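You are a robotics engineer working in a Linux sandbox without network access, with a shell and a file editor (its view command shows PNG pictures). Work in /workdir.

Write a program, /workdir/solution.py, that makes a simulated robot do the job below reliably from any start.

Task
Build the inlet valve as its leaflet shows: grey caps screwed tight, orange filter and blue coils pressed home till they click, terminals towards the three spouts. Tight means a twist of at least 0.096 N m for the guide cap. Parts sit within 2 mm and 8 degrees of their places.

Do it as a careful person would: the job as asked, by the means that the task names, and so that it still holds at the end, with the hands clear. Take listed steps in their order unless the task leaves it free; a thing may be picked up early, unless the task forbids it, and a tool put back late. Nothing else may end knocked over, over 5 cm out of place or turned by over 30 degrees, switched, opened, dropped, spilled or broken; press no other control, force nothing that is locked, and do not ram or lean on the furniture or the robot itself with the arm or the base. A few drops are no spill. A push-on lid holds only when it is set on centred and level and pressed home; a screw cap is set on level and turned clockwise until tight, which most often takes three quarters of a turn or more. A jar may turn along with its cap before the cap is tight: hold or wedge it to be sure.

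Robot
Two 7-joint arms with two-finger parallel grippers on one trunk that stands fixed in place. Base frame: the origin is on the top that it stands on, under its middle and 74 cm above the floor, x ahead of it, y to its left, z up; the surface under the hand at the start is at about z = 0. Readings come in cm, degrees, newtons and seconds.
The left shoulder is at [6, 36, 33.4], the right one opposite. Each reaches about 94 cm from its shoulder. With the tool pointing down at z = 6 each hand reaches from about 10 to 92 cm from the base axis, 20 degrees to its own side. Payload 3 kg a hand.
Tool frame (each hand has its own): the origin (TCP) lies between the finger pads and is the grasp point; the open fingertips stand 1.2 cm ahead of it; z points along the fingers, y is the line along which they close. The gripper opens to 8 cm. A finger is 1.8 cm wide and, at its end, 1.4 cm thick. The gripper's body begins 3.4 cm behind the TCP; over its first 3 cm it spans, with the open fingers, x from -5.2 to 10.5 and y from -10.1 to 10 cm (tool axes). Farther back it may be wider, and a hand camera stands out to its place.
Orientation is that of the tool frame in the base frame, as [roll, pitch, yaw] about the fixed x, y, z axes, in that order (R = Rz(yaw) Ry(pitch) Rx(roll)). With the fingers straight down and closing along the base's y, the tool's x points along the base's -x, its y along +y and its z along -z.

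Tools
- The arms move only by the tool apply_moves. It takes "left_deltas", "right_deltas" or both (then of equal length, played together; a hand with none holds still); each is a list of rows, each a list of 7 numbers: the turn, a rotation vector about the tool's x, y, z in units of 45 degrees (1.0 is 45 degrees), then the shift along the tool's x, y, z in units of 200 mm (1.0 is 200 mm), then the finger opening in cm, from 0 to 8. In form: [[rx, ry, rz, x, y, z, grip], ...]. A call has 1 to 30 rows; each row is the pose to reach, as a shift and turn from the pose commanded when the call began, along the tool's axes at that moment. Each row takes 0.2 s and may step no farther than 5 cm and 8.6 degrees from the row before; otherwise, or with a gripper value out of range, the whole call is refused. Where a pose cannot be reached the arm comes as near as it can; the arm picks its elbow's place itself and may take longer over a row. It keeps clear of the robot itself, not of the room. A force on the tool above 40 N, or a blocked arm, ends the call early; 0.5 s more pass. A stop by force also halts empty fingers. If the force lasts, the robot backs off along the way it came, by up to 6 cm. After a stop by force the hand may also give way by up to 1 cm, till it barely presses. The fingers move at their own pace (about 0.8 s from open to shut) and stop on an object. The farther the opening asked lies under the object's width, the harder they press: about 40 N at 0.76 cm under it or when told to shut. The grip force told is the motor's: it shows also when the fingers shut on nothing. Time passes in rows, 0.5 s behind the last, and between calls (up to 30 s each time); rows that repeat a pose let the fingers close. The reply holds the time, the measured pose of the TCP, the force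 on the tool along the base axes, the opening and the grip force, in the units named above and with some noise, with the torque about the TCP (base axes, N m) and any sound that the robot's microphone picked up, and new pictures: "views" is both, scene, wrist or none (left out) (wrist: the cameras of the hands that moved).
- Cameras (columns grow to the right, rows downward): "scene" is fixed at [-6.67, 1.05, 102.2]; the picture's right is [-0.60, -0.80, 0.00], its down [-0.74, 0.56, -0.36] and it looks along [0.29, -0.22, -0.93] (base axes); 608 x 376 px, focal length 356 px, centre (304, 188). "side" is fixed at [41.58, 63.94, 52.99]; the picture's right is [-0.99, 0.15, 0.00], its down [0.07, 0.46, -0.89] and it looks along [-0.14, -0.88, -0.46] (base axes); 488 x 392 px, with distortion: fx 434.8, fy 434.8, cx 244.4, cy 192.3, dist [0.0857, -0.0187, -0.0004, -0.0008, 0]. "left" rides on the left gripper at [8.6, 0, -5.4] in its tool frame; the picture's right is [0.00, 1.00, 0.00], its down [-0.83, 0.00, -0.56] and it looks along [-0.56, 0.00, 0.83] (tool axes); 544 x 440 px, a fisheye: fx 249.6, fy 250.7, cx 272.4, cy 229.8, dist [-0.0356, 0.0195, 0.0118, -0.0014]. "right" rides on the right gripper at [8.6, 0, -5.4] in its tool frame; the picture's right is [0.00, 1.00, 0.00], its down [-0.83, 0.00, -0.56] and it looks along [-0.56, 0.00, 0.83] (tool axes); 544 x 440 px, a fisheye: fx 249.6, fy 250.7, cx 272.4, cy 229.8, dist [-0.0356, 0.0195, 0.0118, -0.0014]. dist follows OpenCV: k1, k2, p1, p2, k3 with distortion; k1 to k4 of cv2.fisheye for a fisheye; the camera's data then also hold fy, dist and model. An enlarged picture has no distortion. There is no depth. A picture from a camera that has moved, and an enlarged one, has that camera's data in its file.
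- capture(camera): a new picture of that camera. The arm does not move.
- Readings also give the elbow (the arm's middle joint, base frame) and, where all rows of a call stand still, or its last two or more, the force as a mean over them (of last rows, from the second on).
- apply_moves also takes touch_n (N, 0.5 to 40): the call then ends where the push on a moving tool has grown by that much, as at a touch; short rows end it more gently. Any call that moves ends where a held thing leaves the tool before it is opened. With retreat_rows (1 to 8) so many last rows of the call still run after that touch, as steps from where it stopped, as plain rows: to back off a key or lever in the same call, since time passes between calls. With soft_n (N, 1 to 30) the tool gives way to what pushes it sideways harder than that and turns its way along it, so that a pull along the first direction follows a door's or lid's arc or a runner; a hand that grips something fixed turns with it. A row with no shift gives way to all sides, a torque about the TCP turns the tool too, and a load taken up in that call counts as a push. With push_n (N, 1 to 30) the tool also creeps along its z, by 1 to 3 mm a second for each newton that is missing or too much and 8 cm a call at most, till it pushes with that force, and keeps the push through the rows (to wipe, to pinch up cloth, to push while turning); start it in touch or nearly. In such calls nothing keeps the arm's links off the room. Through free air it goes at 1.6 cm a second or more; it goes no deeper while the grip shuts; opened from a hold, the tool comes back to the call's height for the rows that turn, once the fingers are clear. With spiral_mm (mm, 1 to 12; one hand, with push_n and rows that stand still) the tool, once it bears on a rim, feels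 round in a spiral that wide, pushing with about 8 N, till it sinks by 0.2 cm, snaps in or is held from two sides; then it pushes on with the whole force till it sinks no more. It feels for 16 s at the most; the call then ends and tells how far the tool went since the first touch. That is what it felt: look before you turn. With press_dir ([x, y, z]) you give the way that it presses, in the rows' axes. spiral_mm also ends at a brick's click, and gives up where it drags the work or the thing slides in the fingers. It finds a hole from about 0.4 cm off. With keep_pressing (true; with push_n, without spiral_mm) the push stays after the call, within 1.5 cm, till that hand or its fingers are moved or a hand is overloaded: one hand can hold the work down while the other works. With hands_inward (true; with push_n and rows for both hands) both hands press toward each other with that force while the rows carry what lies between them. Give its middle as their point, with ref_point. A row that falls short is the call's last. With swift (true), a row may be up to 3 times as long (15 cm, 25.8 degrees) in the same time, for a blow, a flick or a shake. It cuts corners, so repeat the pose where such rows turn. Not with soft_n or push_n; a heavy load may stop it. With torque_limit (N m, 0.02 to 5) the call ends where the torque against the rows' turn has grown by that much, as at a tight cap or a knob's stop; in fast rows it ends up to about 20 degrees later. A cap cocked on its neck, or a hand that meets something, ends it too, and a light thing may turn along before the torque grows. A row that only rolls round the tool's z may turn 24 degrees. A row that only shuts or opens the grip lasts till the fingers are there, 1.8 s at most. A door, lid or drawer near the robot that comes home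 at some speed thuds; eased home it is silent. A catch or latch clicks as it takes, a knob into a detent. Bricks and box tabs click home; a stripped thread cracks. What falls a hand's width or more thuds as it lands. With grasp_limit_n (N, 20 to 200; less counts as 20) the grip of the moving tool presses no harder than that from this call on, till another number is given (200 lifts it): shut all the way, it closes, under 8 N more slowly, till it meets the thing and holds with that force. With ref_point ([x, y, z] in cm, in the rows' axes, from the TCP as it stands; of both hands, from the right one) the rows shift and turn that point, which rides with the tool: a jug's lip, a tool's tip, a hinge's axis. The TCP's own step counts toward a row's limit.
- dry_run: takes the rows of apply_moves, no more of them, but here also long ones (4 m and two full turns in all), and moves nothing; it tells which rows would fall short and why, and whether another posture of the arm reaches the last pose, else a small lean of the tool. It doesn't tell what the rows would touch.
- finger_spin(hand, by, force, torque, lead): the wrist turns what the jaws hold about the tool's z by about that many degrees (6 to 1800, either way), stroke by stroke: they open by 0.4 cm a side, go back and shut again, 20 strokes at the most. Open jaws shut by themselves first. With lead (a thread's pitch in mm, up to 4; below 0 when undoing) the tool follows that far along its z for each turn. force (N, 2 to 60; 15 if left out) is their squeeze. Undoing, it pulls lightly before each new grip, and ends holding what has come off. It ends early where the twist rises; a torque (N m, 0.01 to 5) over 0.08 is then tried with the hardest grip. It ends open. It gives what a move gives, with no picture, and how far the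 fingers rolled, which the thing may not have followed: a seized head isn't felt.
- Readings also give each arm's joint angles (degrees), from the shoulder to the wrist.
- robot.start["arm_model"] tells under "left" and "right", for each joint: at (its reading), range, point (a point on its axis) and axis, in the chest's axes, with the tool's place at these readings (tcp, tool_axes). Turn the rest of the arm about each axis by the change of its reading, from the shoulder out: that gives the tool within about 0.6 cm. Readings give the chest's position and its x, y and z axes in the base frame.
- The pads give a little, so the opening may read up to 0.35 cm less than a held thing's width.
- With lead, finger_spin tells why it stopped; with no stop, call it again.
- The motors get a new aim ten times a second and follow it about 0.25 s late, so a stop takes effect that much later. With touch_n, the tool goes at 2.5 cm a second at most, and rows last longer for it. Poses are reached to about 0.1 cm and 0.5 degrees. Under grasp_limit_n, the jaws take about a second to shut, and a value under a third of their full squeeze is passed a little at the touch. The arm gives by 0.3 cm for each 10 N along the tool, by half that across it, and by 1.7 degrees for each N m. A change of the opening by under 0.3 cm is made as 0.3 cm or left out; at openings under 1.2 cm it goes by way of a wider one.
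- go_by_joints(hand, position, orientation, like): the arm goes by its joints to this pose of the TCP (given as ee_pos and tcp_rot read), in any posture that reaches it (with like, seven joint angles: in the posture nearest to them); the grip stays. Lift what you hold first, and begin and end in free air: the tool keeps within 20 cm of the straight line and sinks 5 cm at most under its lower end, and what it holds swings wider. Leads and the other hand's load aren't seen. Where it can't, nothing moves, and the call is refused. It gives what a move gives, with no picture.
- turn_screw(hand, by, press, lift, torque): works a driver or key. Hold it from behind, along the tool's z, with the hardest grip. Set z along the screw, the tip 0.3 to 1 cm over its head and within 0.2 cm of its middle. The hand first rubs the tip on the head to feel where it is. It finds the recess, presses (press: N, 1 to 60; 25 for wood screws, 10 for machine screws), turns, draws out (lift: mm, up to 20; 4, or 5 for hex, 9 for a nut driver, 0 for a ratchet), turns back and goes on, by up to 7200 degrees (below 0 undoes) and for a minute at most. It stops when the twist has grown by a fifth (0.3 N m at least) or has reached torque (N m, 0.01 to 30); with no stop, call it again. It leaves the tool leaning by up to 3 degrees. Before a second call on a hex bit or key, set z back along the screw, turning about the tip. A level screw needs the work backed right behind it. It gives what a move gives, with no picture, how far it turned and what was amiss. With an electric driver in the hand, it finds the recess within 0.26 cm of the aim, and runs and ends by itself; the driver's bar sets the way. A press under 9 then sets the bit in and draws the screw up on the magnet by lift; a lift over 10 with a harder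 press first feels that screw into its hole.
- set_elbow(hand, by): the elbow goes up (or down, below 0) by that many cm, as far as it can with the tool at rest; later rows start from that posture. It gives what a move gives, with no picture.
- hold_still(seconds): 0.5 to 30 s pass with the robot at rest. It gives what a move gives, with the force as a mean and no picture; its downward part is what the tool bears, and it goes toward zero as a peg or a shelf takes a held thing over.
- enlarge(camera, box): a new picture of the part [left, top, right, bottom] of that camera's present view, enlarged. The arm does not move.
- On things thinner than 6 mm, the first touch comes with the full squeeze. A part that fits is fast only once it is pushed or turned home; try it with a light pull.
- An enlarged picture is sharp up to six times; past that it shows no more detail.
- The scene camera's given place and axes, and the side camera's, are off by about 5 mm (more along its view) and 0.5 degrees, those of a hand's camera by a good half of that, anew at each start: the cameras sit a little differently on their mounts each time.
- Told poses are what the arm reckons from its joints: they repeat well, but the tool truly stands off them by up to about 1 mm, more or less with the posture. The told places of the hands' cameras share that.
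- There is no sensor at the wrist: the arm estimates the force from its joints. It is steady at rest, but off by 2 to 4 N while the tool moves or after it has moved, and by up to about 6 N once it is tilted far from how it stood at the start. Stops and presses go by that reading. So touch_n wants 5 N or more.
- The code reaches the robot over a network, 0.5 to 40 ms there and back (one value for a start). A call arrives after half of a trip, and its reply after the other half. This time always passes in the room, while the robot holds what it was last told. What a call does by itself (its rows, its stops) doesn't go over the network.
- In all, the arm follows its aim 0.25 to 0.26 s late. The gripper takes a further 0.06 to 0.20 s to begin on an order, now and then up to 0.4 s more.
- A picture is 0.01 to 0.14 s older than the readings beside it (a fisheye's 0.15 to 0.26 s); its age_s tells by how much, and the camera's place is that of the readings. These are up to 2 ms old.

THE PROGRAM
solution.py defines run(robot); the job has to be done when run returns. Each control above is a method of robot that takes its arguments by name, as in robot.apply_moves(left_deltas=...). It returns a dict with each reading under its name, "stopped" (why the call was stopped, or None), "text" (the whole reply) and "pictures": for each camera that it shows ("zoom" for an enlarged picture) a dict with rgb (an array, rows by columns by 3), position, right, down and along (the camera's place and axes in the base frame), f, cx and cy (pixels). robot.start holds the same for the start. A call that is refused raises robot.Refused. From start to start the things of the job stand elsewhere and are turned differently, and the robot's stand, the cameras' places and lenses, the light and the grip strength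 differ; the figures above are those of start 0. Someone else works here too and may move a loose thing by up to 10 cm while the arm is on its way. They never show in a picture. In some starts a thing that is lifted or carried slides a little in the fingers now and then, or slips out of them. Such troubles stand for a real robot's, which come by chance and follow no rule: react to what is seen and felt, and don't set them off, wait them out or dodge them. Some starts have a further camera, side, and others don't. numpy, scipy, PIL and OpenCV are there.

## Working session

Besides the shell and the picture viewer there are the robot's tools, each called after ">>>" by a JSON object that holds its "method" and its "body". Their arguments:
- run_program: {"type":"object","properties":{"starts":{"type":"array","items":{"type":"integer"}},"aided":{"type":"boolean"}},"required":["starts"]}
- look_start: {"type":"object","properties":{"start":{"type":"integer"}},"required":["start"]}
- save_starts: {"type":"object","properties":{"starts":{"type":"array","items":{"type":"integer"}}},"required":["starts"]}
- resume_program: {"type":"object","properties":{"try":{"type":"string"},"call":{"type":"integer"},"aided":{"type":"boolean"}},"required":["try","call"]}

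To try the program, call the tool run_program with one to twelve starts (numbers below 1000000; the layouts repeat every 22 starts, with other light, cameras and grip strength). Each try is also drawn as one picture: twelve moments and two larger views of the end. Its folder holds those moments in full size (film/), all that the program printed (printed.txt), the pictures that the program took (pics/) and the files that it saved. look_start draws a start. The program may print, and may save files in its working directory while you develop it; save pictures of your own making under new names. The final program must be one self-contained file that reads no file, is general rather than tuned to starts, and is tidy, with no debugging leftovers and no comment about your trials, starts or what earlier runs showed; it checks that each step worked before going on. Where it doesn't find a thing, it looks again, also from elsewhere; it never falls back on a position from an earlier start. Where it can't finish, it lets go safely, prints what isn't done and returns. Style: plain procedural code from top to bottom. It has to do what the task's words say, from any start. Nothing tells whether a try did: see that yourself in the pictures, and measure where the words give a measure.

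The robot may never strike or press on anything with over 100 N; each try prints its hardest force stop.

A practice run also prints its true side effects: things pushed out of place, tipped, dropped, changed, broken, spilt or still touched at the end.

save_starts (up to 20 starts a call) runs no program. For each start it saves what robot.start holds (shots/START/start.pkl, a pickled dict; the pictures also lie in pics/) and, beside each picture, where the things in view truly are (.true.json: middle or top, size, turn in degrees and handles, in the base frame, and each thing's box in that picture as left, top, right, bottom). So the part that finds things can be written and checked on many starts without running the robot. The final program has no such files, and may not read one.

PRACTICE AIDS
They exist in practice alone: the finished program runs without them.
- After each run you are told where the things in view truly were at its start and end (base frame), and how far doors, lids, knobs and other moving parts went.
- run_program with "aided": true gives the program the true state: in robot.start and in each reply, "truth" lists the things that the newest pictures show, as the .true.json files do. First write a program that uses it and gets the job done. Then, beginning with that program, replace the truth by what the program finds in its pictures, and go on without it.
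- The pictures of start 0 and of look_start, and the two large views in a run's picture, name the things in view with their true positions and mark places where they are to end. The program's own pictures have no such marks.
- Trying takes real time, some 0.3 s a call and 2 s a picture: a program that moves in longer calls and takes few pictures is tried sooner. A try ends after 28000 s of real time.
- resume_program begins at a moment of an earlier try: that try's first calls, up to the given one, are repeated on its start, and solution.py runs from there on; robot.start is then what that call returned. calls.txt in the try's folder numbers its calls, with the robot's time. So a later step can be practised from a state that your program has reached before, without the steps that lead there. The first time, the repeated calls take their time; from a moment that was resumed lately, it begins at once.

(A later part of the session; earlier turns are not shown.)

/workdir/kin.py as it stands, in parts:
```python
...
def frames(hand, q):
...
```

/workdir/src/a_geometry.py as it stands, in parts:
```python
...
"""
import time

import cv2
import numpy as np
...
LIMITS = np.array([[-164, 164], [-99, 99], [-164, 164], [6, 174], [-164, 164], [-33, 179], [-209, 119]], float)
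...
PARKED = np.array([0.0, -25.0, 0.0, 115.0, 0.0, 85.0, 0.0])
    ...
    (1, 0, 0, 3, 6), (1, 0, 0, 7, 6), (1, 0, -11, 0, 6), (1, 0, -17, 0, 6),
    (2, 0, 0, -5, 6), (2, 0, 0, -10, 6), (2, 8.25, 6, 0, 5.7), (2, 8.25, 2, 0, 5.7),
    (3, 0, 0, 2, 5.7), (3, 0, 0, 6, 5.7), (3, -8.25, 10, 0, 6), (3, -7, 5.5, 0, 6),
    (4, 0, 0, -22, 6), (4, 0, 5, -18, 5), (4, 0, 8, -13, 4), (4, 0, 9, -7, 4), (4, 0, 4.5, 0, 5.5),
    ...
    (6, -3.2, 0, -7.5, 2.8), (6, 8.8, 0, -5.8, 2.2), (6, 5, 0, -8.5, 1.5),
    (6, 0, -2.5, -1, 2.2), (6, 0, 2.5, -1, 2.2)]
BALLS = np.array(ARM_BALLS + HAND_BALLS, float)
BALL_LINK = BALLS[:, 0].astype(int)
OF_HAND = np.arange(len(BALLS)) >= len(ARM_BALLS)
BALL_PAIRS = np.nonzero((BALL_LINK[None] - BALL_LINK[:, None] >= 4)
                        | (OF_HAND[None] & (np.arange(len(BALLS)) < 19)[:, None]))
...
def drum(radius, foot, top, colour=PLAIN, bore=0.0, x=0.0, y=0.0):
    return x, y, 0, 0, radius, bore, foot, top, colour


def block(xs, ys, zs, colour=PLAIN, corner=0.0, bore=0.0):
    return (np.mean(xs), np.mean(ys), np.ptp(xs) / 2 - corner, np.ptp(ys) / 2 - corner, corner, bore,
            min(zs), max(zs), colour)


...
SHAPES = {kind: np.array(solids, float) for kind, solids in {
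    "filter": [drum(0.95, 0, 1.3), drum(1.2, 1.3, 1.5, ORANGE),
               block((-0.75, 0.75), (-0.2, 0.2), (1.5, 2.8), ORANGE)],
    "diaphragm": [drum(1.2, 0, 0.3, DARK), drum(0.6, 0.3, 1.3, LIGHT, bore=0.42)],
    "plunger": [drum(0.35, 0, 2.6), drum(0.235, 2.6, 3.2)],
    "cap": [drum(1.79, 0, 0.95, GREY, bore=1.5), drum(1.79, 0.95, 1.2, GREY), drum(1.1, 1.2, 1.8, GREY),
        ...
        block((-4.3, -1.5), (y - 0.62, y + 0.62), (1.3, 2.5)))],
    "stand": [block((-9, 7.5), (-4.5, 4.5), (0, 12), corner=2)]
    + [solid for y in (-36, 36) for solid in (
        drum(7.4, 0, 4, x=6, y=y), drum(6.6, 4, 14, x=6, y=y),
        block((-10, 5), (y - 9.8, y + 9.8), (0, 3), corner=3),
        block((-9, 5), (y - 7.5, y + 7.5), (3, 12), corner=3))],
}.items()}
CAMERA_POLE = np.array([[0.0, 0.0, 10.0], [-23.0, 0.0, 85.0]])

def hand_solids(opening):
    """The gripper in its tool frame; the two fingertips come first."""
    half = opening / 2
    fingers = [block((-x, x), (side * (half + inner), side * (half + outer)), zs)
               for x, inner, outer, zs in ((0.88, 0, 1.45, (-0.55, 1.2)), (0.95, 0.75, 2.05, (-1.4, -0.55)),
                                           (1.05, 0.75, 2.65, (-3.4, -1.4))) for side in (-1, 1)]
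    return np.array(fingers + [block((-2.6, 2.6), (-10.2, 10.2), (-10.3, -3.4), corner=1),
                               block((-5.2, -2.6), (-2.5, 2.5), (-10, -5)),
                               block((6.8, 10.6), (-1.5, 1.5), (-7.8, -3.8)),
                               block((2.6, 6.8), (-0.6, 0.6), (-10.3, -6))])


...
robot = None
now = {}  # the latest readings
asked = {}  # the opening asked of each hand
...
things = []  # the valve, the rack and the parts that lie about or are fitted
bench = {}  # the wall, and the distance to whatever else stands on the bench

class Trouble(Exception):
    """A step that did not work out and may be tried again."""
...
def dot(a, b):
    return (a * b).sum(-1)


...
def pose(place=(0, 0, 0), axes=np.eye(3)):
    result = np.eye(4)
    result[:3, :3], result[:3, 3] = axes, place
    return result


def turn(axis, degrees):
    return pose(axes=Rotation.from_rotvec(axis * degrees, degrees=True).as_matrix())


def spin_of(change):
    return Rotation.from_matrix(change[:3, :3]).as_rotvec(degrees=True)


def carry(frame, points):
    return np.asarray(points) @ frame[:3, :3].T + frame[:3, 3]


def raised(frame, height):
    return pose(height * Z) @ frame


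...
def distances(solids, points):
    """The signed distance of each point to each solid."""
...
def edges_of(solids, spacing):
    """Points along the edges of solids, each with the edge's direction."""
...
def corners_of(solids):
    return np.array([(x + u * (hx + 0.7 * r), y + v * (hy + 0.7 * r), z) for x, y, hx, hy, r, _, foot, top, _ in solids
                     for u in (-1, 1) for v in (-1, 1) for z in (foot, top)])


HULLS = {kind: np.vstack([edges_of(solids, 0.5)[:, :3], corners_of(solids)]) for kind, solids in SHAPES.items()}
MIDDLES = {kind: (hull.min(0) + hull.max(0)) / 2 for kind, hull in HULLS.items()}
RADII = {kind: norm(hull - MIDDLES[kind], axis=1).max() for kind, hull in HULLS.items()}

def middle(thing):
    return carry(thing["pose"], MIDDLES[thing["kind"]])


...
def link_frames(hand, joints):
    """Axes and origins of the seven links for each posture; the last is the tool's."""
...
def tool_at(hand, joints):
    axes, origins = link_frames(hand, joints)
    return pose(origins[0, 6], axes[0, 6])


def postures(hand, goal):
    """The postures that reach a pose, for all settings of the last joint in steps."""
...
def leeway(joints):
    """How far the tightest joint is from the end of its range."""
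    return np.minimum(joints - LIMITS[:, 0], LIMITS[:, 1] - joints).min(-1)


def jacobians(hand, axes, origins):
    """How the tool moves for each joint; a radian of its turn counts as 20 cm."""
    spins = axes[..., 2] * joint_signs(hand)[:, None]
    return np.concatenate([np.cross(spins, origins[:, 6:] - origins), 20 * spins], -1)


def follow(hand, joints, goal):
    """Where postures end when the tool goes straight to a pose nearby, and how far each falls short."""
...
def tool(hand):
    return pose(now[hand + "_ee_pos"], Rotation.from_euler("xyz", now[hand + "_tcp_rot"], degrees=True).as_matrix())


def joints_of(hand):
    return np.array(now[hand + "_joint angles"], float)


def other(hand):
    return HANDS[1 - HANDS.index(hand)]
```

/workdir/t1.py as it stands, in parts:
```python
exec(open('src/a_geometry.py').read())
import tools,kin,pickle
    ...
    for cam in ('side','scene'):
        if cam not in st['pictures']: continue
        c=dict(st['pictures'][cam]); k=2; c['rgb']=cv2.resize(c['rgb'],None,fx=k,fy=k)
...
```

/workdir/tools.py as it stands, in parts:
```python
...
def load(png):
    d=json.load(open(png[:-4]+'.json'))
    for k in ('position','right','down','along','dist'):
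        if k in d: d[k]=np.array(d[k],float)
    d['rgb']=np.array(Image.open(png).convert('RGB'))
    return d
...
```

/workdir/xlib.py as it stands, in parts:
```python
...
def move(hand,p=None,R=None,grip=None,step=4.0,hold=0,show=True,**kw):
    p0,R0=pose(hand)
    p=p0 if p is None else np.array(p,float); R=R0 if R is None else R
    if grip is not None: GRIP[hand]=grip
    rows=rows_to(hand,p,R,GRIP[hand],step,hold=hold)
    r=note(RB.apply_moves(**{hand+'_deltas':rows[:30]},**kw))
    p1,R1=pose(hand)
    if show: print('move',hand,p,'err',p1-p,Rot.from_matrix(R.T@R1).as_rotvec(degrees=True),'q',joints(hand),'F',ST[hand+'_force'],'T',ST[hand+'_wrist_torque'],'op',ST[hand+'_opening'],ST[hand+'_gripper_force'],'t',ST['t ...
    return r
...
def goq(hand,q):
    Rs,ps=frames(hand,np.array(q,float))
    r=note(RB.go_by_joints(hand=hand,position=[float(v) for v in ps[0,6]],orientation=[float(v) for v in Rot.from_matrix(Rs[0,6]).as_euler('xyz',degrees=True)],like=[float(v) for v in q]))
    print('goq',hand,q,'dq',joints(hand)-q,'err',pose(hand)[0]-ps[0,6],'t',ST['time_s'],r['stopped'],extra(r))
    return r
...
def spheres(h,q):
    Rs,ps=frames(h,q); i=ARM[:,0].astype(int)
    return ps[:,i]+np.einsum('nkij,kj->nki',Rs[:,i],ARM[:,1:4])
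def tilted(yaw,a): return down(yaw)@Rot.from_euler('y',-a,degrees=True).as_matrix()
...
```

```bash
cd /workdir && cat meas.py && cat mont.py && cat show.sh && ls runs && ls runs/009_start0/pics | head -80 && python3 - <<'E'
import json
t=json.load(open('shots/0/pics/000_scene.true.json'))
print(t.keys())
for x in t['things']: print(x)
E
```

```text
from tools import *
from scipy.spatial.transform import Rotation as Rot
from scipy.optimize import least_squares
from scipy.ndimage import map_coordinates, gaussian_filter
np.set_printoptions(precision=3,suppress=True,linewidth=170)
def fixcam(c,h):
    A=np.stack([c['right'],c['down'],c['along']],1)
    B=A@Rot.from_rotvec(h[3:6]*np.pi/180).as_matrix()
    d=dict(c); d['position']=c['position']+A@h[:3]; d['right'],d['down'],d['along']=B.T
    return d
def circle(c,r,a0=0,a1=360,n=60):
    a=np.radians(np.linspace(a0,a1,n,endpoint=False))
    P=np.array(c)+r*np.c_[np.cos(a),np.sin(a),0*a]; T=np.c_[-np.sin(a),np.cos(a),0*a]
    return P,T
def facing(cam,c):
    d=cam['position']-c; return np.degrees(np.arctan2(d[1],d[0]))
def line(a,b,n=20):
    a,b=np.array(a,float),np.array(b,float)
    return a+(b-a)*np.linspace(.1,.9,n)[:,None],np.tile((b-a)/np.linalg.norm(b-a),(n,1))
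def sil(cam,c,r,z0,z1,n=15):
    d=cam['position']-c; a=np.arctan2(d[1],d[0]); b=np.arccos(r/np.hypot(d[0],d[1]))
    out=[]
    for s in (1,-1):
        p=np.array([c[0]+r*np.cos(a+s*b),c[1]+r*np.sin(a+s*b),0])
        out.append(line(p+[0,0,z0],p+[0,0,z1],n))
    return out
def match(c,P,T,w):
    uv=proj(c,P); t=proj(c,P+1e-3*T)-uv; t/=np.linalg.norm(t,axis=1)[:,None]; n=np.c_[t[:,1],-t[:,0]]
    if 'g' not in c: c['g']=gaussian_filter(np.sqrt(c['rgb'].astype(float)+5)*16,(1,1,0))
    s=np.arange(-w,w+.01,.5)
    v=0
    for k in (-2,0,2):
        q=uv[:,None]+s[None,:,None]*n[:,None]+k*t[:,None]
        v=v+np.stack([map_coordinates(c['g'][...,i],[q[...,1],q[...,0]],order=1,mode='nearest') for i in range(3)],-1)/3
    g=np.linalg.norm(np.gradient(v,axis=1)*2,axis=-1)
    i=np.clip(g.argmax(1),1,len(s)-2); k=np.arange(len(i))
    a,b,d=g[k,i-1],g[k,i],g[k,i+1]
    o=s[i]+.5*np.clip(.5*(a-d)/(a-2*b+d-1e-9),-1,1)
    H,W=c['rgb'].shape[:2]
    ok=(b>2.5)&(b>=a)&(b>=d)&(uv>3).all(1)&(uv[:,0]<W-3)&(uv[:,1]<H-3)
    return uv+o[:,None]*n,n,ok
def fit(cams,model,x0,free,ws=(12,8,5,3,3),prior=None):
    names=list(x0); x=dict(x0)
    def build(x):
        h=np.array([x.get(k,0) for k in ('hx','hy','hz','rx','ry','rz')])
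        out=[]
        for i,c in enumerate(cams):
            d=fixcam(c,h); d['cx']=d['cx']+x.get('dc',0); d['cy']=d['cy']+x.get('dc',0)
            E=model(x,d,i); out.append((d,np.vstack([e[0] for e in E]),np.vstack([e[1] for e in E])))
        return out
    for c in cams: c['g']=gaussian_filter(np.sqrt(c['rgb'].astype(float)+5)*16,(1,1,0))
    for w in ws:
        M=[match(d,P,T,w) for d,P,T in build(x)]
        def res(v):
            y=dict(x); y.update(zip(free,v))
            r=[(((proj(d,P)-q)*n).sum(1))[ok] for (d,P,T),(q,n,ok) in zip(build(y),M)]
            return np.concatenate(r+[[ (y[k]-x0[k])/s for k,s in (prior or {}).items()]])
        s=least_squares(res,[x[k] for k in free],loss='cauchy',f_scale=max(.5,w/5),x_scale='jac',max_nfev=15)
        x.update(zip(free,s.x))
    print('med',np.median(np.abs(s.fun)).round(2),len(s.fun),{k:round(float(x[k]),3) for k in free})
    ims=[]
    for d,P,T in build(x):
        im=d['rgb'].copy()
        for u,v in proj(d,P): cv2.circle(im,(int(round(u*16)),int(round(v*16))),14,(255,0,0),-1,cv2.LINE_AA,4)
        ims.append(im)
    return x,ims
H0=dict(zip(('hx','hy','hz','rx','ry','rz'),[0.335,0.327,0.223,-0.203,0.112,0.41]))
def part_edges(cam,R,p,rings=(),boxes=(),circles=(),sils=(),segs=(),cache=None):
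    eye=R.T@(cam['position']-p); c={'position':eye}
    E=[circle([0,0,z],r,n=48) for r,z in circles]+[line(a,b,8) for a,b in segs]
    for r,z0,z1 in sils:
        E+=sil(c,np.zeros(3),min(r,np.hypot(*eye[:2])-1e-3),z0,z1,10)
    P=np.vstack([e[0] for e in E]);T=np.vstack([e[1] for e in E])
    if cache is None or 'v' not in cache:
        d=eye-P; d/=np.linalg.norm(d,axis=1)[:,None]
        Q=P[:,None]+d[:,None]*np.arange(.04,5,.04)[None,:,None]
        r=np.hypot(Q[...,0],Q[...,1]); hit=np.zeros(r.shape,bool); e=.012
        for ri,ro,z0,z1 in rings: hit|=(r>=ri+e*(ri>0))&(r<ro-e)&(Q[...,2]>z0+e)&(Q[...,2]<z1-e)
        for b in boxes:
            b=np.array(b).reshape(3,2); hit|=((Q>b[:,0]+e)&(Q<b[:,1]-e)).all(-1)
        v=~hit.any(1)
        if cache is not None: cache['v']=v
    else: v=cache['v']
    return [(P[v]@R.T+p,T[v]@R.T)]
def fitpart(cams,model,x0,free,ws=(14,10,6,4,3),**kw):
    x=dict(H0);x.update(x0)
    for w in ws:
        C={}
        import io,contextlib
        with contextlib.redirect_stdout(io.StringIO() if w!=ws[-1] else __import__('sys').stdout):
            x,ims=fit(cams,lambda x,c,i:part_edges(c,cache=C.setdefault(i,{}),**model(x,i)),x,free,ws=(w,),**kw)
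    return x,ims
def Rz(a): return Rot.from_euler('z',a,degrees=True).as_matrix()
import sys
from PIL import Image, ImageDraw
def mont(files,out,cols=3,scale=1.0,labels=None):
    ims=[Image.open(f).convert('RGB') if isinstance(f,str) else Image.fromarray(f) for f in files]
    ims=[i.resize((int(i.width*scale),int(i.height*scale)),Image.LANCZOS) if scale!=1 else i for i in ims]
    w=max(i.width for i in ims);h=max(i.height for i in ims)
    rows=(len(ims)+cols-1)//cols
    M=Image.new('RGB',(w*cols,h*rows))
    d=ImageDraw.Draw(M)
    for k,i in enumerate(ims):
        M.paste(i,((k%cols)*w,(k//cols)*h))
        l=labels[k] if labels else (files[k][-28:] if isinstance(files[k],str) else str(k))
        d.text(((k%cols)*w+3,(k//cols)*h+3),l,fill=(255,255,0))
    M.save(out)
if __name__=='__main__':
    mont(sys.argv[4:],sys.argv[1],int(sys.argv[2]),float(sys.argv[3]))
d=$(ls -d runs/* | tail -1)
grep -v '^zoom\|^goq' $d/printed.txt | sed 's/ q \[[^]]*\]//; s/the commanded pose now lies[^]]*//g' | cut -c1-${2:-260}
python3 mont.py v/a.png 4 0.7 $(ls $d/pics/*zoom.png | tail -${1:-8})
003_start0
004_start0
005_start0
006_start0
007_start0
008_start0
009_start0
010_start0
011_start0
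012_start0
013_start0
014_start0
015_start0
016_start0
000_left.json
000_left.png
000_right.json
000_right.png
000_scene.json
000_scene.png
000_side.json
000_side.png
003_zoom.json
003_zoom.png
004_zoom.json
004_zoom.png
007_zoom.json
007_zoom.png
008_zoom.json
008_zoom.png
010_zoom.json
010_zoom.png
011_zoom.json
011_zoom.png
016_zoom.json
016_zoom.png
018_zoom.json
018_zoom.png
023_zoom.json
023_zoom.png
025_zoom.json
025_zoom.png
030_zoom.json
030_zoom.png
033_zoom.json
033_zoom.png
038_zoom.json
038_zoom.png
040_zoom.json
040_zoom.png
045_zoom.json
045_zoom.png
047_zoom.json
047_zoom.png
052_zoom.json
052_zoom.png
054_zoom.json
054_zoom.png
059_zoom.json
059_zoom.png
061_zoom.json
061_zoom.png
066_zoom.json
066_zoom.png
071_zoom.json
071_zoom.png
076_zoom.json
076_zoom.png
078_zoom.json
078_zoom.png
083_zoom.json
083_zoom.png
085_zoom.json
085_zoom.png
090_zoom.json
090_zoom.png
092_zoom.json
092_zoom.png
097_zoom.json
097_zoom.png
099_zoom.json
099_zoom.png
104_zoom.json
104_zoom.png
106_zoom.json
106_zoom.png
111_zoom.json
111_zoom.png
113_zoom.json
113_zoom.png
dict_keys(['time_s', 'things'])
{'name': 'valve diaphragm', 'centre': [20.8, 10.5, 0.7], 'size': [2.4, 2.4, 1.3], 'yaw': 129.0, 'tilt': 0, 'foot_top_z': [0.0, 1.3], 'box': [215, 258, 224, 267]}
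{'name': 'valve plunger', 'centre': [20.3, 4.0, 1.9], 'size': [0.7, 0.7, 3.2], 'yaw': 90.0, 'tilt': 0, 'foot_top_z': [0.3, 3.5]}
{'name': 'valve diaphragm', 'centre': [14.2, -17.5, 0.7], 'size': [2.4, 2.4, 1.3], 'yaw': -150.0, 'tilt': 0, 'foot_top_z': [0.0, 1.3], 'box': [307, 219, 315, 227]}
{'name': 'valve plunger', 'centre': [24.5, 4.0, 1.9], 'size': [0.7, 0.7, 3.2], 'yaw': 90.0, 'tilt': 0, 'foot_top_z': [0.3, 3.5]}
{'name': 'valve diaphragm', 'centre': [21.3, -3.0, 0.7], 'size': [2.4, 2.4, 1.3], 'yaw': -49.0, 'tilt': 0, 'foot_top_z': [0.0, 1.3], 'box': [253, 229, 261, 237]}
{'name': 'valve plunger', 'centre': [28.7, 4.0, 1.9], 'size': [0.7, 0.7, 3.2], 'yaw': 90.0, 'tilt': 0, 'foot_top_z': [0.3, 3.5]}
{'name': 'guide cap', 'centre': [36.0, -17.1, 1.3], 'size': [3.7, 3.7, 4.7], 'yaw': 77.0, 'tilt': 111, 'foot_top_z': [-1.3, 4.0], 'box': [261, 160, 277, 174]}
{'name': 'valve coil', 'centre': [38.2, -33.8, 1.4], 'size': [3.2, 4.2, 2.8], 'yaw': -114.0, 'tilt': 0, 'foot_top_z': [0.0, 2.8], 'box': [301, 127, 312, 141]}
{'name': 'guide cap', 'centre': [29.8, -36.8, 1.3], 'size': [3.7, 3.7, 4.7], 'yaw': -108.0, 'tilt': 111, 'foot_top_z': [-1.2, 3.9], 'box': [321, 144, 337, 156]}
{'name': 'valve coil', 'centre': [12.3, -25.2, 1.4], 'size': [3.2, 4.2, 2.8], 'yaw': -136.0, 'tilt': 0, 'foot_top_z': [0.0, 2.8], 'box': [330, 204, 342, 219]}
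{'name': 'guide cap', 'centre': [36.9, -27.1, 1.3], 'size': [3.7, 3.7, 4.7], 'yaw': 175.0, 'tilt': 111, 'foot_top_z': [-1.2, 3.9], 'box': [284, 140, 297, 157]}
{'name': 'valve coil', 'centre': [27.6, -47.3, 1.4], 'size': [3.2, 4.2, 2.8], 'yaw': -175.0, 'tilt': 0, 'foot_top_z': [0.0, 2.8], 'box': [354, 128, 368, 142]}
{'name': 'inlet filter', 'centre': [31.6, 13.0, 1.4], 'size': [2.4, 2.4, 2.8], 'yaw': -97.0, 'tilt': 0, 'foot_top_z': [0.0, 2.8], 'box': [187, 233, 196, 241]}
{'name': 'valve leaflet', 'centre': [56.2, -19.1, 13.3], 'size': [42.0, 19.3, 26.5], 'yaw': -85.0, 'tilt': 0, 'foot_top_z': [0.0, 26.5], 'box': [143, 30, 305, 181]}
{'name': 'blue plug', 'centre': [27.4, 16.8, 3.1], 'size': [2.2, 1.3, 4.9], 'yaw': 90.0, 'tilt': 0, 'foot_top_z': [0.6, 5.5], 'box': [181, 250, 190, 258]}
{'name': 'brown plug', 'centre': [23.6, 16.8, 3.1], 'size': [2.2, 1.3, 4.9], 'yaw': 90.0, 'tilt': 0, 'foot_top_z': [0.6, 5.5], 'box': [187, 261, 197, 269]}
```

View /workdir/start0/pics/000_scene.png

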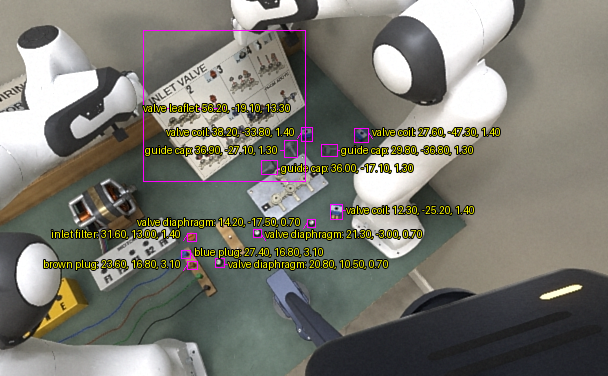

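```bash
cd /workdir && python3 mont.py v/a.png 6 0.5 $(ls runs/009_start0/pics/*zoom.png | tail -30) && python3 mont.py v/b.png 2 1 start0/pics/000_left.png start0/pics/000_right.png shots/3/pics/000_left.png shots/5/pics/000_right.png
```

```text
(no output)
```

View /workdir/v/a.png

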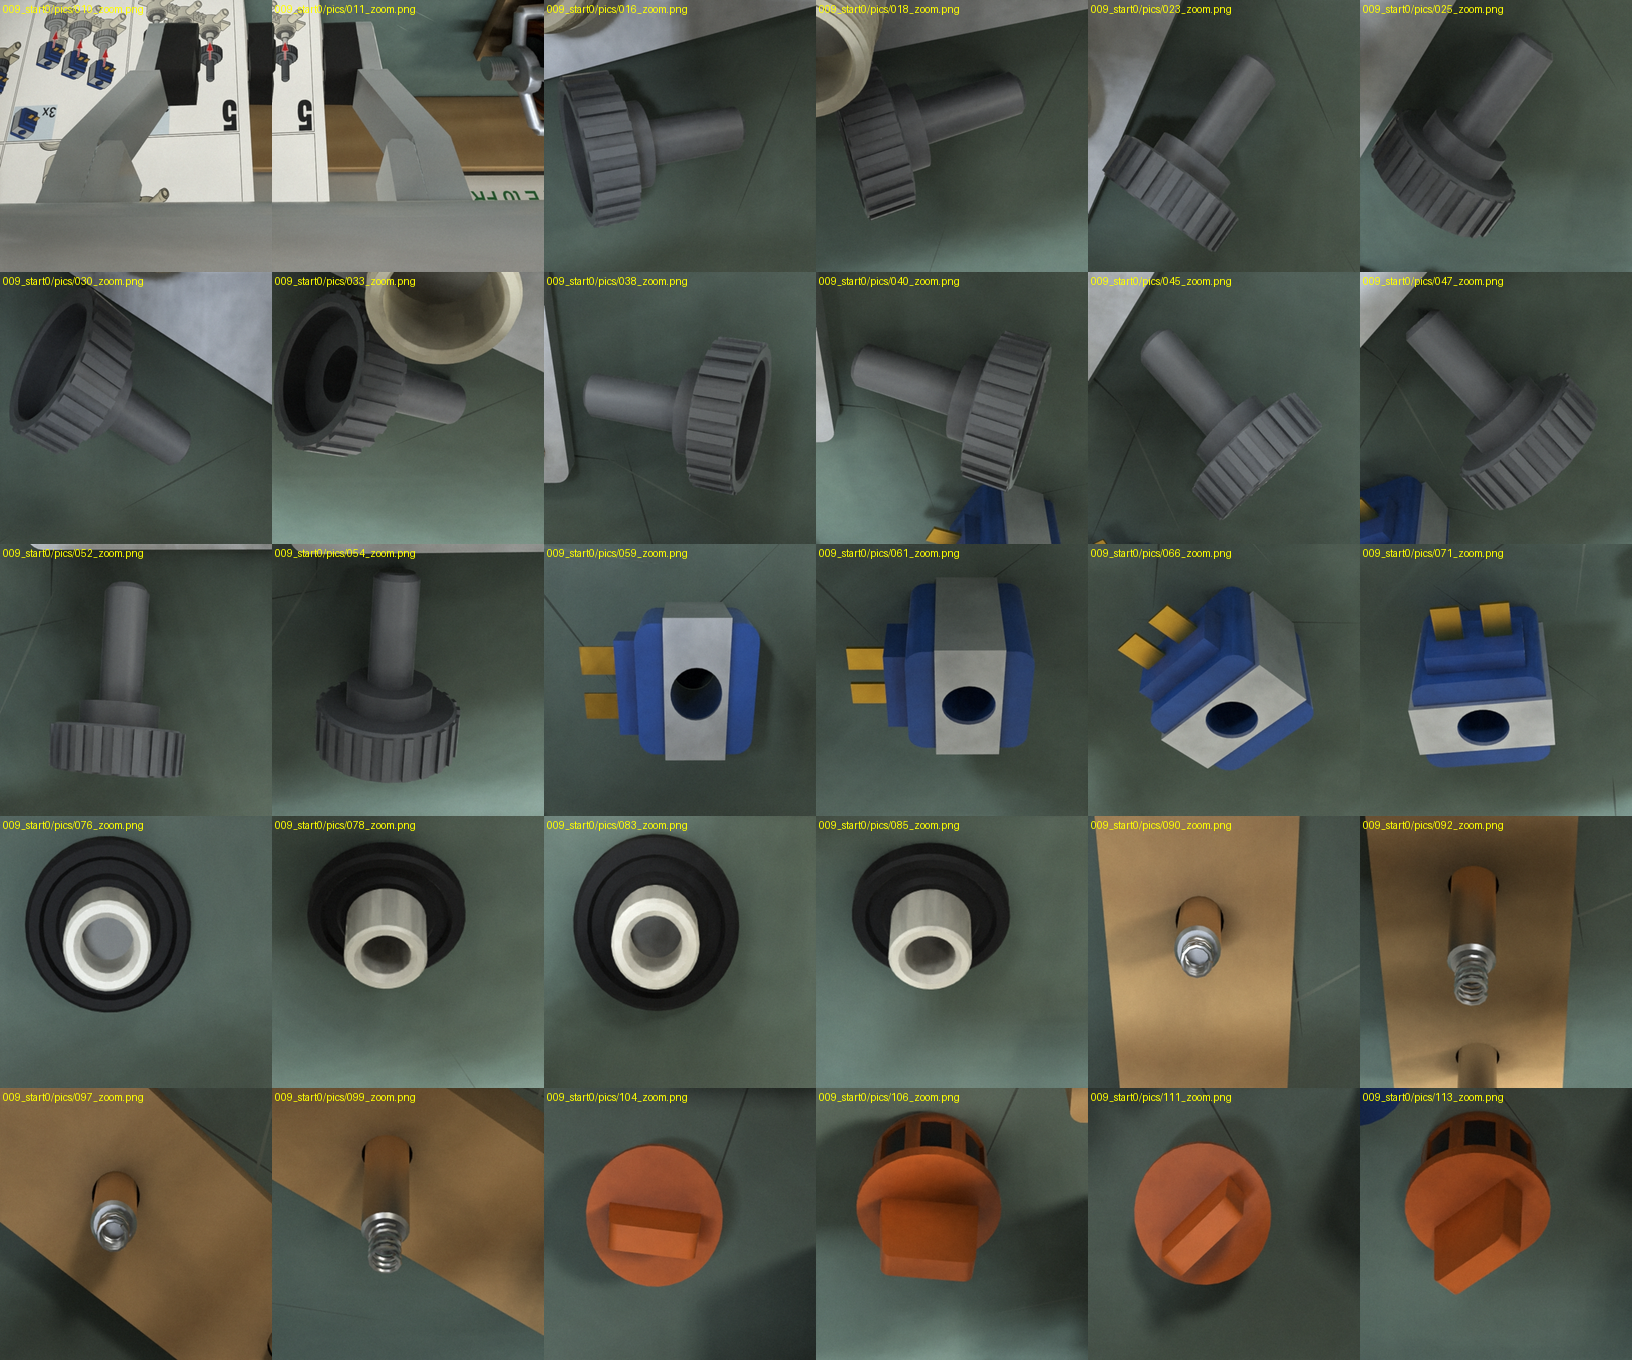

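View /workdir/v/b.png

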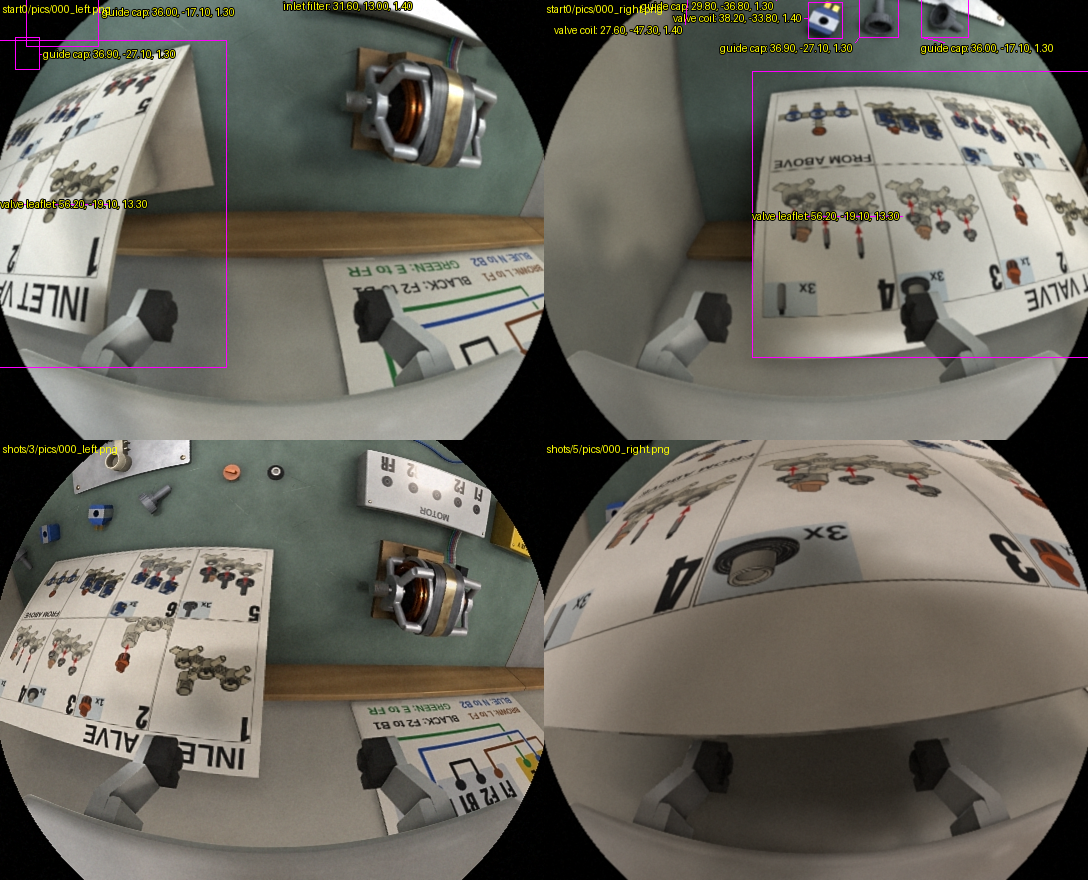

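```bash
cd /workdir && python3 - <<'E'
s=open('src/a_geometry.py').read()
s=s.replace("from scipy.spatial.transform import Rotation","from scipy.sparse.csgraph import dijkstra\nfrom scipy.spatial.transform import Rotation")
s=s.replace("(2, 8.25, 6, 0, 5.7), (2, 8.25, 2, 0, 5.7)","(2, 8.25, 6, 0, 6), (2, 8.25, 2, 0, 6)").replace("(3, 0, 0, 2, 5.7), (3, 0, 0, 6, 5.7)","(3, 0, 0, 2, 6), (3, 0, 0, 6, 6)")
s=s.replace("(6, 0, -2.5, -1, 2.2), (6, 0, 2.5, -1, 2.2)]","(6, 0, -4.5, -1, 2.4), (6, 0, 4.5, -1, 2.4), (6, 0, 0, 2, 2.6)]")
s=s.replace("block((-9, 7.5), (-4.5, 4.5), (0, 12), corner=2)","block((-11, 7.5), (-4.5, 4.5), (0, 12), corner=2)")
s=s.replace("block((-10, 5), (y - 9.8, y + 9.8), (0, 3), corner=3)","block((-10, 5), (y - 9.8, y + 9.8), (0, 3), corner=1)")
s=s.replace("[-23.0, 0.0, 85.0]","[-20.0, 0.0, 85.0]")
s=s.replace("block((-5.2, -2.6), (-2.5, 2.5), (-10, -5))","block((-5.2, -2.6), (-2.5, 2.5), (-10, -4.6))")
s=s.replace("import time\n","import time\nfrom functools import lru_cache\n")
open('src/a_geometry.py','w').write(s)
E
cat > src/b_motion.py <<'E'


# ---------------------------------------------------------------- clearance

MAP_CORNER = np.array([-15.0, -100.0, 0.0])
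MAP_CELLS = (106, 150, 45)  # of 1 cm each
TALLEST = 28  # what is taken to stand wherever the bench top has not been seen
HOVER = 14.0  # the least height of the TCP between two steps


def free_space(points):
    """How far points are from the walls and from the foreign things on the bench."""
    cells = np.moveaxis(points - MAP_CORNER, -1, 0)
    mapped = ndimage.map_coordinates(bench["distance"], cells, order=1, mode="nearest")
    return np.minimum(mapped, np.minimum(points[..., 1] - bench["side wall"], bench["far wall"] - points[..., 0]))


def balls_at(hand, joints):
    axes, origins = link_frames(hand, joints)
    return origins[:, BALL_LINK] + np.einsum("nkij,kj->nki", axes[:, BALL_LINK], BALLS[:, 1:4])


def arm_gap(hand, joints, other_joints, with_hand):
    """For each posture, how near the arm comes to the room, to the other arm and to itself."""
    centres, radii = balls_at(hand, joints), BALLS[:, 4]
    first, second = BALL_PAIRS
    own = norm(centres[:, first] - centres[:, second], axis=-1) - radii[first] - radii[second]
    partner = (norm(centres[:, :, None] - balls_at(other(hand), other_joints)[0], axis=-1) - radii).min(-1)
    pole = CAMERA_POLE[1] - CAMERA_POLE[0]
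    along = np.clip(dot(centres - CAMERA_POLE[0], pole) / dot(pole, pole), 0, 1)
    gaps = np.minimum(partner, norm(centres - CAMERA_POLE[0] - along[..., None] * pole, axis=-1) - 4)
    moving = (BALL_LINK >= 2) & (with_hand | ~OF_HAND)
    points = centres[:, moving]
    drums = [drum(RADII[thing["kind"]], 0, top_of(thing), x=middle(thing)[0], y=middle(thing)[1]) for thing in things]
    low = distances(np.vstack([SHAPES["stand"]] + drums), points).min(-1)
    gaps[:, moving] = np.minimum.reduce([gaps[:, moving], low, free_space(points), points[..., 2]])
    return np.minimum((gaps - radii).min(1), own.min(1) + 1.5)


def top_of(thing):
    return (HULLS[thing["kind"]] @ thing["pose"][2, :3]).max() + thing["pose"][2, 3]


@lru_cache(maxsize=None)
def hand_model(opening):
    """The gripper's solids, its body with a margin, and points on their edges."""
    solids = hand_solids(opening)
    solids[6:, 2:4] += 0.25
    solids[6:, 6:8] += (-0.25, 0.25)
    return solids, np.vstack([edges_of(solids[:6], 0.6)[:, :3], corners_of(solids), edges_of(solids[6:], 1.2)[:, :3]])


def gap_between(solids, points, frame, thing):
    """How near a body, given by solids and points in its own frame, comes to a thing; 2 cm at the most."""
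    kind = thing["kind"]
    change = inv(thing["pose"]) @ frame
    local = carry(change, points)
    near = local[(np.abs(local - MIDDLES[kind]) < HALVES[kind] + 2).all(1)]
    back = carry(inv(change), HULLS[kind])
    back = back[((back > points.min(0) - 2) & (back < points.max(0) + 2)).all(1)]
    return min(distances(SHAPES[kind], near).min(initial=2), distances(solids, back).min(initial=2))


def hand_gap(frame, opening, obstacles):
    """How near the gripper comes to the room and to these things on its way down to a pose."""
    solids, points = hand_model(round(opening, 1))
    placed = carry(frame, points)
    if placed[:, 2].min() < 0.1:
        return -1.0
    gap = min(free_space(placed).min() - 0.3, distances(SHAPES["stand"], placed).min() - 0.5)
    for thing in obstacles:
        if gap > 0 and norm(middle(thing) - frame[:3, 3]) < RADII[thing["kind"]] + 15:
            gap = min([gap] + [gap_between(solids, points, raised(frame, up), thing) for up in (0, 1)])
    return gap


# ---------------------------------------------------------------- planning the arm's way

def steps_between(start, goal, shift, degrees):
    """Poses along the straight way, each within a shift and a turn of the one before."""
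    move, spin = goal[:3, 3] - start[:3, 3], spin_of(inv(start) @ goal)
    count = int(max(1, np.ceil(norm(move) / shift), np.ceil(norm(spin) / degrees)))
    return [pose(move * k / count) @ start @ turn(spin, k / count) for k in range(1, count + 1)]


def reach(hand, frames):
    """The cost and the posture in which to begin a pass along straight lines through these poses."""
    joints = postures(hand, frames[0])
    joints = joints[leeway(joints) > 4]
    if not len(joints):
        return np.inf, None
    passed, cost = [joints], np.abs(joints - joints_of(hand)).max(1) / 120
    for start, goal in zip(frames, frames[1:]):
        for frame in steps_between(start, goal, 6, 25):
            joints, short = follow(hand, joints, frame)
            cost = np.where((short < 0.05) & (leeway(joints) > 2), cost, np.inf)
        passed.append(joints)
    fit = np.isfinite(cost)
    if not fit.any():
        return np.inf, None
    passed, cost = np.array(passed)[:, fit], cost[fit]
    gap = np.min([arm_gap(hand, joints, PARKED, with_hand=k == 0) for k, joints in enumerate(passed)], 0)
    agility = np.linalg.svd(jacobians(hand, *link_frames(hand, passed.reshape(-1, 7))), compute_uv=False)[:, -1]
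    cost = (cost + np.maximum(0, 5 - gap) ** 2 / 4 + np.maximum(0, 18 - leeway(passed).min(0)) ** 2 / 60
            + np.maximum(0, 7 - agility.reshape(len(passed), -1).min(0)) ** 2 / 4 + np.where(gap < 0.8, np.inf, 0))
    return cost.min(), passed[0, cost.argmin()]


def joint_line(start, goal):
    return np.linspace(start, goal, int(np.abs(goal - start).max() / 3) + 2)


def route(hand, goal):
    """Postures through which the arm can swing from where it is to the goal posture."""
    ends, resting_arm = np.array([joints_of(hand), goal]), joints_of(other(hand))
    end_gaps = arm_gap(hand, ends, resting_arm, with_hand=True)

    def clear(joints):
        away = np.abs(joints[:, None] - ends).max(-1)
        wanted = np.minimum(2.5, (end_gaps - 0.3 + 0.05 * away).min(1))
        return (arm_gap(hand, joints, resting_arm, with_hand=True) >= wanted) & ((leeway(joints) > 3) | (away.min(1) < 9))

    if clear(joint_line(*ends)).all():
        return [goal]
    stops = [PARKED[None], (PARKED + ends) / 2]
    for joints in ends[:, None]:
        for _ in range(5):
            joints = follow(hand, joints, raised(tool_at(hand, joints), 7))[0]
            stops.append(joints)
    stops = np.vstack(stops)
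    chance = np.random.default_rng()
    for scatter in (20, 45):
        share = chance.random((200, 1))
        mixed = share * chance.choice(stops, 200) + (1 - share) * chance.choice(stops, 200)
        stops = np.vstack([stops, np.clip(mixed + chance.normal(0, scatter, mixed.shape), *(LIMITS + (8, -8)).T)])
    stops = np.vstack([ends, stops[clear(stops)]])
    cost = np.abs(stops[:, None] - stops).max(-1) + norm(stops[:, None] - stops, axis=-1) / 2 + 30
    checked = set()
    for _ in range(1500):
        towards = dijkstra(cost, indices=1, return_predecessors=True)[1]
        if towards[0] < 0:
            break
        path = [0]
        while path[-1] != 1:
            path.append(towards[path[-1]])
        for leg in zip(path, path[1:]):
            if leg not in checked and not clear(joint_line(*stops[list(leg)])).all():
                cost[leg] = cost[leg[::-1]] = 0
                break
            checked.add(leg)
        else:
            return list(stops[path[1:]])
    raise Trouble(f"the {hand} arm finds no clear way")


def short_legs(hand, start, goal):
    """Splits a swing into legs on which the tool neither strays far from the straight line nor sinks."""
    places = link_frames(hand, joint_line(start, goal))[1][:, 6]
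    stray = norm(places - np.linspace(places[0], places[-1], len(places)), axis=1).max()
    if stray < 15 and places[:, 2].min() > min(places[0, 2], places[-1, 2]) - 3:
        return [goal]
    half = (start + goal) / 2
    return short_legs(hand, start, half) + short_legs(hand, half, goal)


# ---------------------------------------------------------------- moving

def command(name, **arguments):
    try:
        reply = getattr(robot, name)(**arguments)
    except robot.Refused as refusal:
        raise Trouble(f"{name} was refused: {refusal}")
    now.update(reply)
    return reply


def rows_for(hand, frames):
    changes = [inv(tool(hand)) @ frame for frame in frames]
    return {hand + "_deltas": [[*map(float, spin_of(change) / 45), *map(float, change[:3, 3] / 20), float(asked[hand])]
                               for change in changes]}


def glide(hand, goal, pace=3.0, **options):
    """Takes the tool straight to a pose, pace cm a row."""
    pace = max(pace, norm(goal[:3, 3] - tool(hand)[:3, 3]) / 29)
    return command("apply_moves", **rows_for(hand, steps_between(tool(hand), goal, pace, 8)), **options)


def stand(hand, rows, **options):
    """Rows that keep the pose, for the fingers or for a push."""
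    return command("apply_moves", **rows_for(hand, [tool(hand)] * rows), **options)


def set_opening(hand, opening, **options):
    asked[hand] = opening
    return stand(hand, 1, **options)


def rise(hand, height):
    if tool(hand)[2, 3] < height - 0.5:
        glide(hand, raised(tool(hand), height - tool(hand)[2, 3]))


def swing(hand, goal):
    """Takes the arm to a posture by its joints."""
    for _ in range(3):
        if np.abs(joints_of(hand) - goal).max() < 1:
            return
        stops = [joints_of(hand)] + route(hand, goal)
        for stop in [end for leg in zip(stops, stops[1:]) for end in short_legs(hand, *leg)]:
            frame = tool_at(hand, stop)
            angles = Rotation.from_matrix(frame[:3, :3]).as_euler("xyz", degrees=True)
            reply = command("go_by_joints", hand=hand, position=frame[:3, 3].tolist(), orientation=angles.tolist(),
                            like=stop.tolist())
            if reply["stopped"]:
                raise Trouble(f"the {hand} arm was stopped on its way: {reply['stopped']}")
            if np.abs(joints_of(hand) - stop).max() > 15:
                break
        else:
            return
    raise Trouble(f"the {hand} arm does not take the posture asked")


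def travel(hand, goal):
    """Parks the other arm and takes this one to a posture."""
    if np.abs(joints_of(other(hand)) - PARKED).max() > 8:
        swing(other(hand), PARKED)
    swing(hand, goal)
E
python3 - <<'E'
s=open('/workdir/src/a_geometry.py').read()
s=s.replace("RADII = {","HALVES = {kind: np.ptp(hull, axis=0) / 2 for kind, hull in HULLS.items()}\nRADII = {")
open('/workdir/src/a_geometry.py','w').write(s)
import json,pickle
print(open('/workdir/runs/009_start0/pics/016_zoom.json').read())
st=pickle.load(open('/workdir/shots/0/start.pkl','rb')); print({k:(v if k not in('pictures','arm_model','text') else '..') for k,v in st.items()})
print({k:v for k,v in st['pictures']['left'].items() if k!='rgb'})
E
```

```text
{"position": [32.58, -16.33, 14.55], "right": [0.224, 0.9746, -0.0002], "down": [0.8044, -0.1848, 0.5647], "along": [0.5503, -0.1266, -0.8253], "f": 922.4, "cx": 262.9, "cy": 627.3, "age_s": 0.208}
{'stopped': None, 'text': '..', 'time_s': 0.0, 'left_ee_pos': [58.59, 10.27, 25.93], 'left_tcp_rot': [-179.9, 0.1, 180.0], 'left_force': [0.0, 0.0, 0.0], 'left_wrist_torque': [0.0, 0.0, 0.0], 'left_opening': 7.99, 'left_gripper_force': 0.1, 'left_joint angles': [21.9, 10.7, 4.4, 115.9, -1.0, 53.3, 26.7], 'left_elbow': [18.7, 30.2, 62.9], 'right_ee_pos': [55.32, -34.94, 28.79], 'right_tcp_rot': [-180.0, 0.0, 180.0], 'right_force': [0.0, 0.0, 0.0], 'right_wrist_torque': [0.0, 0.0, 0.0], 'right_opening': 7.99, 'right_gripper_force': 0.1, 'right_joint angles': [0.8, -6.2, 0.4, 132.8, 0.0, 53.4, 1.2], 'right_elbow': [10.8, -35.9, 65.7], 'chest position': [0.01, -0.0, 33.41], 'chest axes': [[1.0, 0.0, 0.0], [0.0, 1.0, 0.0], [0.0, 0.0, 1.0]], 'pictures': '..', 'arm_model': '..'}
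{'position': array([50.03, 10.27, 31.49]), 'right': array([ 0.    ,  1.    , -0.0012]), 'down': array([8.261e-01, 7.000e-04, 5.636e-01]), 'along': array([ 0.5636, -0.001 , -0.8261]), 'f': 249.6, 'cx': 272.4, 'cy': 229.8, 'fy': 250.7, 'dist': array([-0.0356,  0.0195,  0.0118, -0.0014]), 'model': 'fisheye', 'age_s': 0.192}
```

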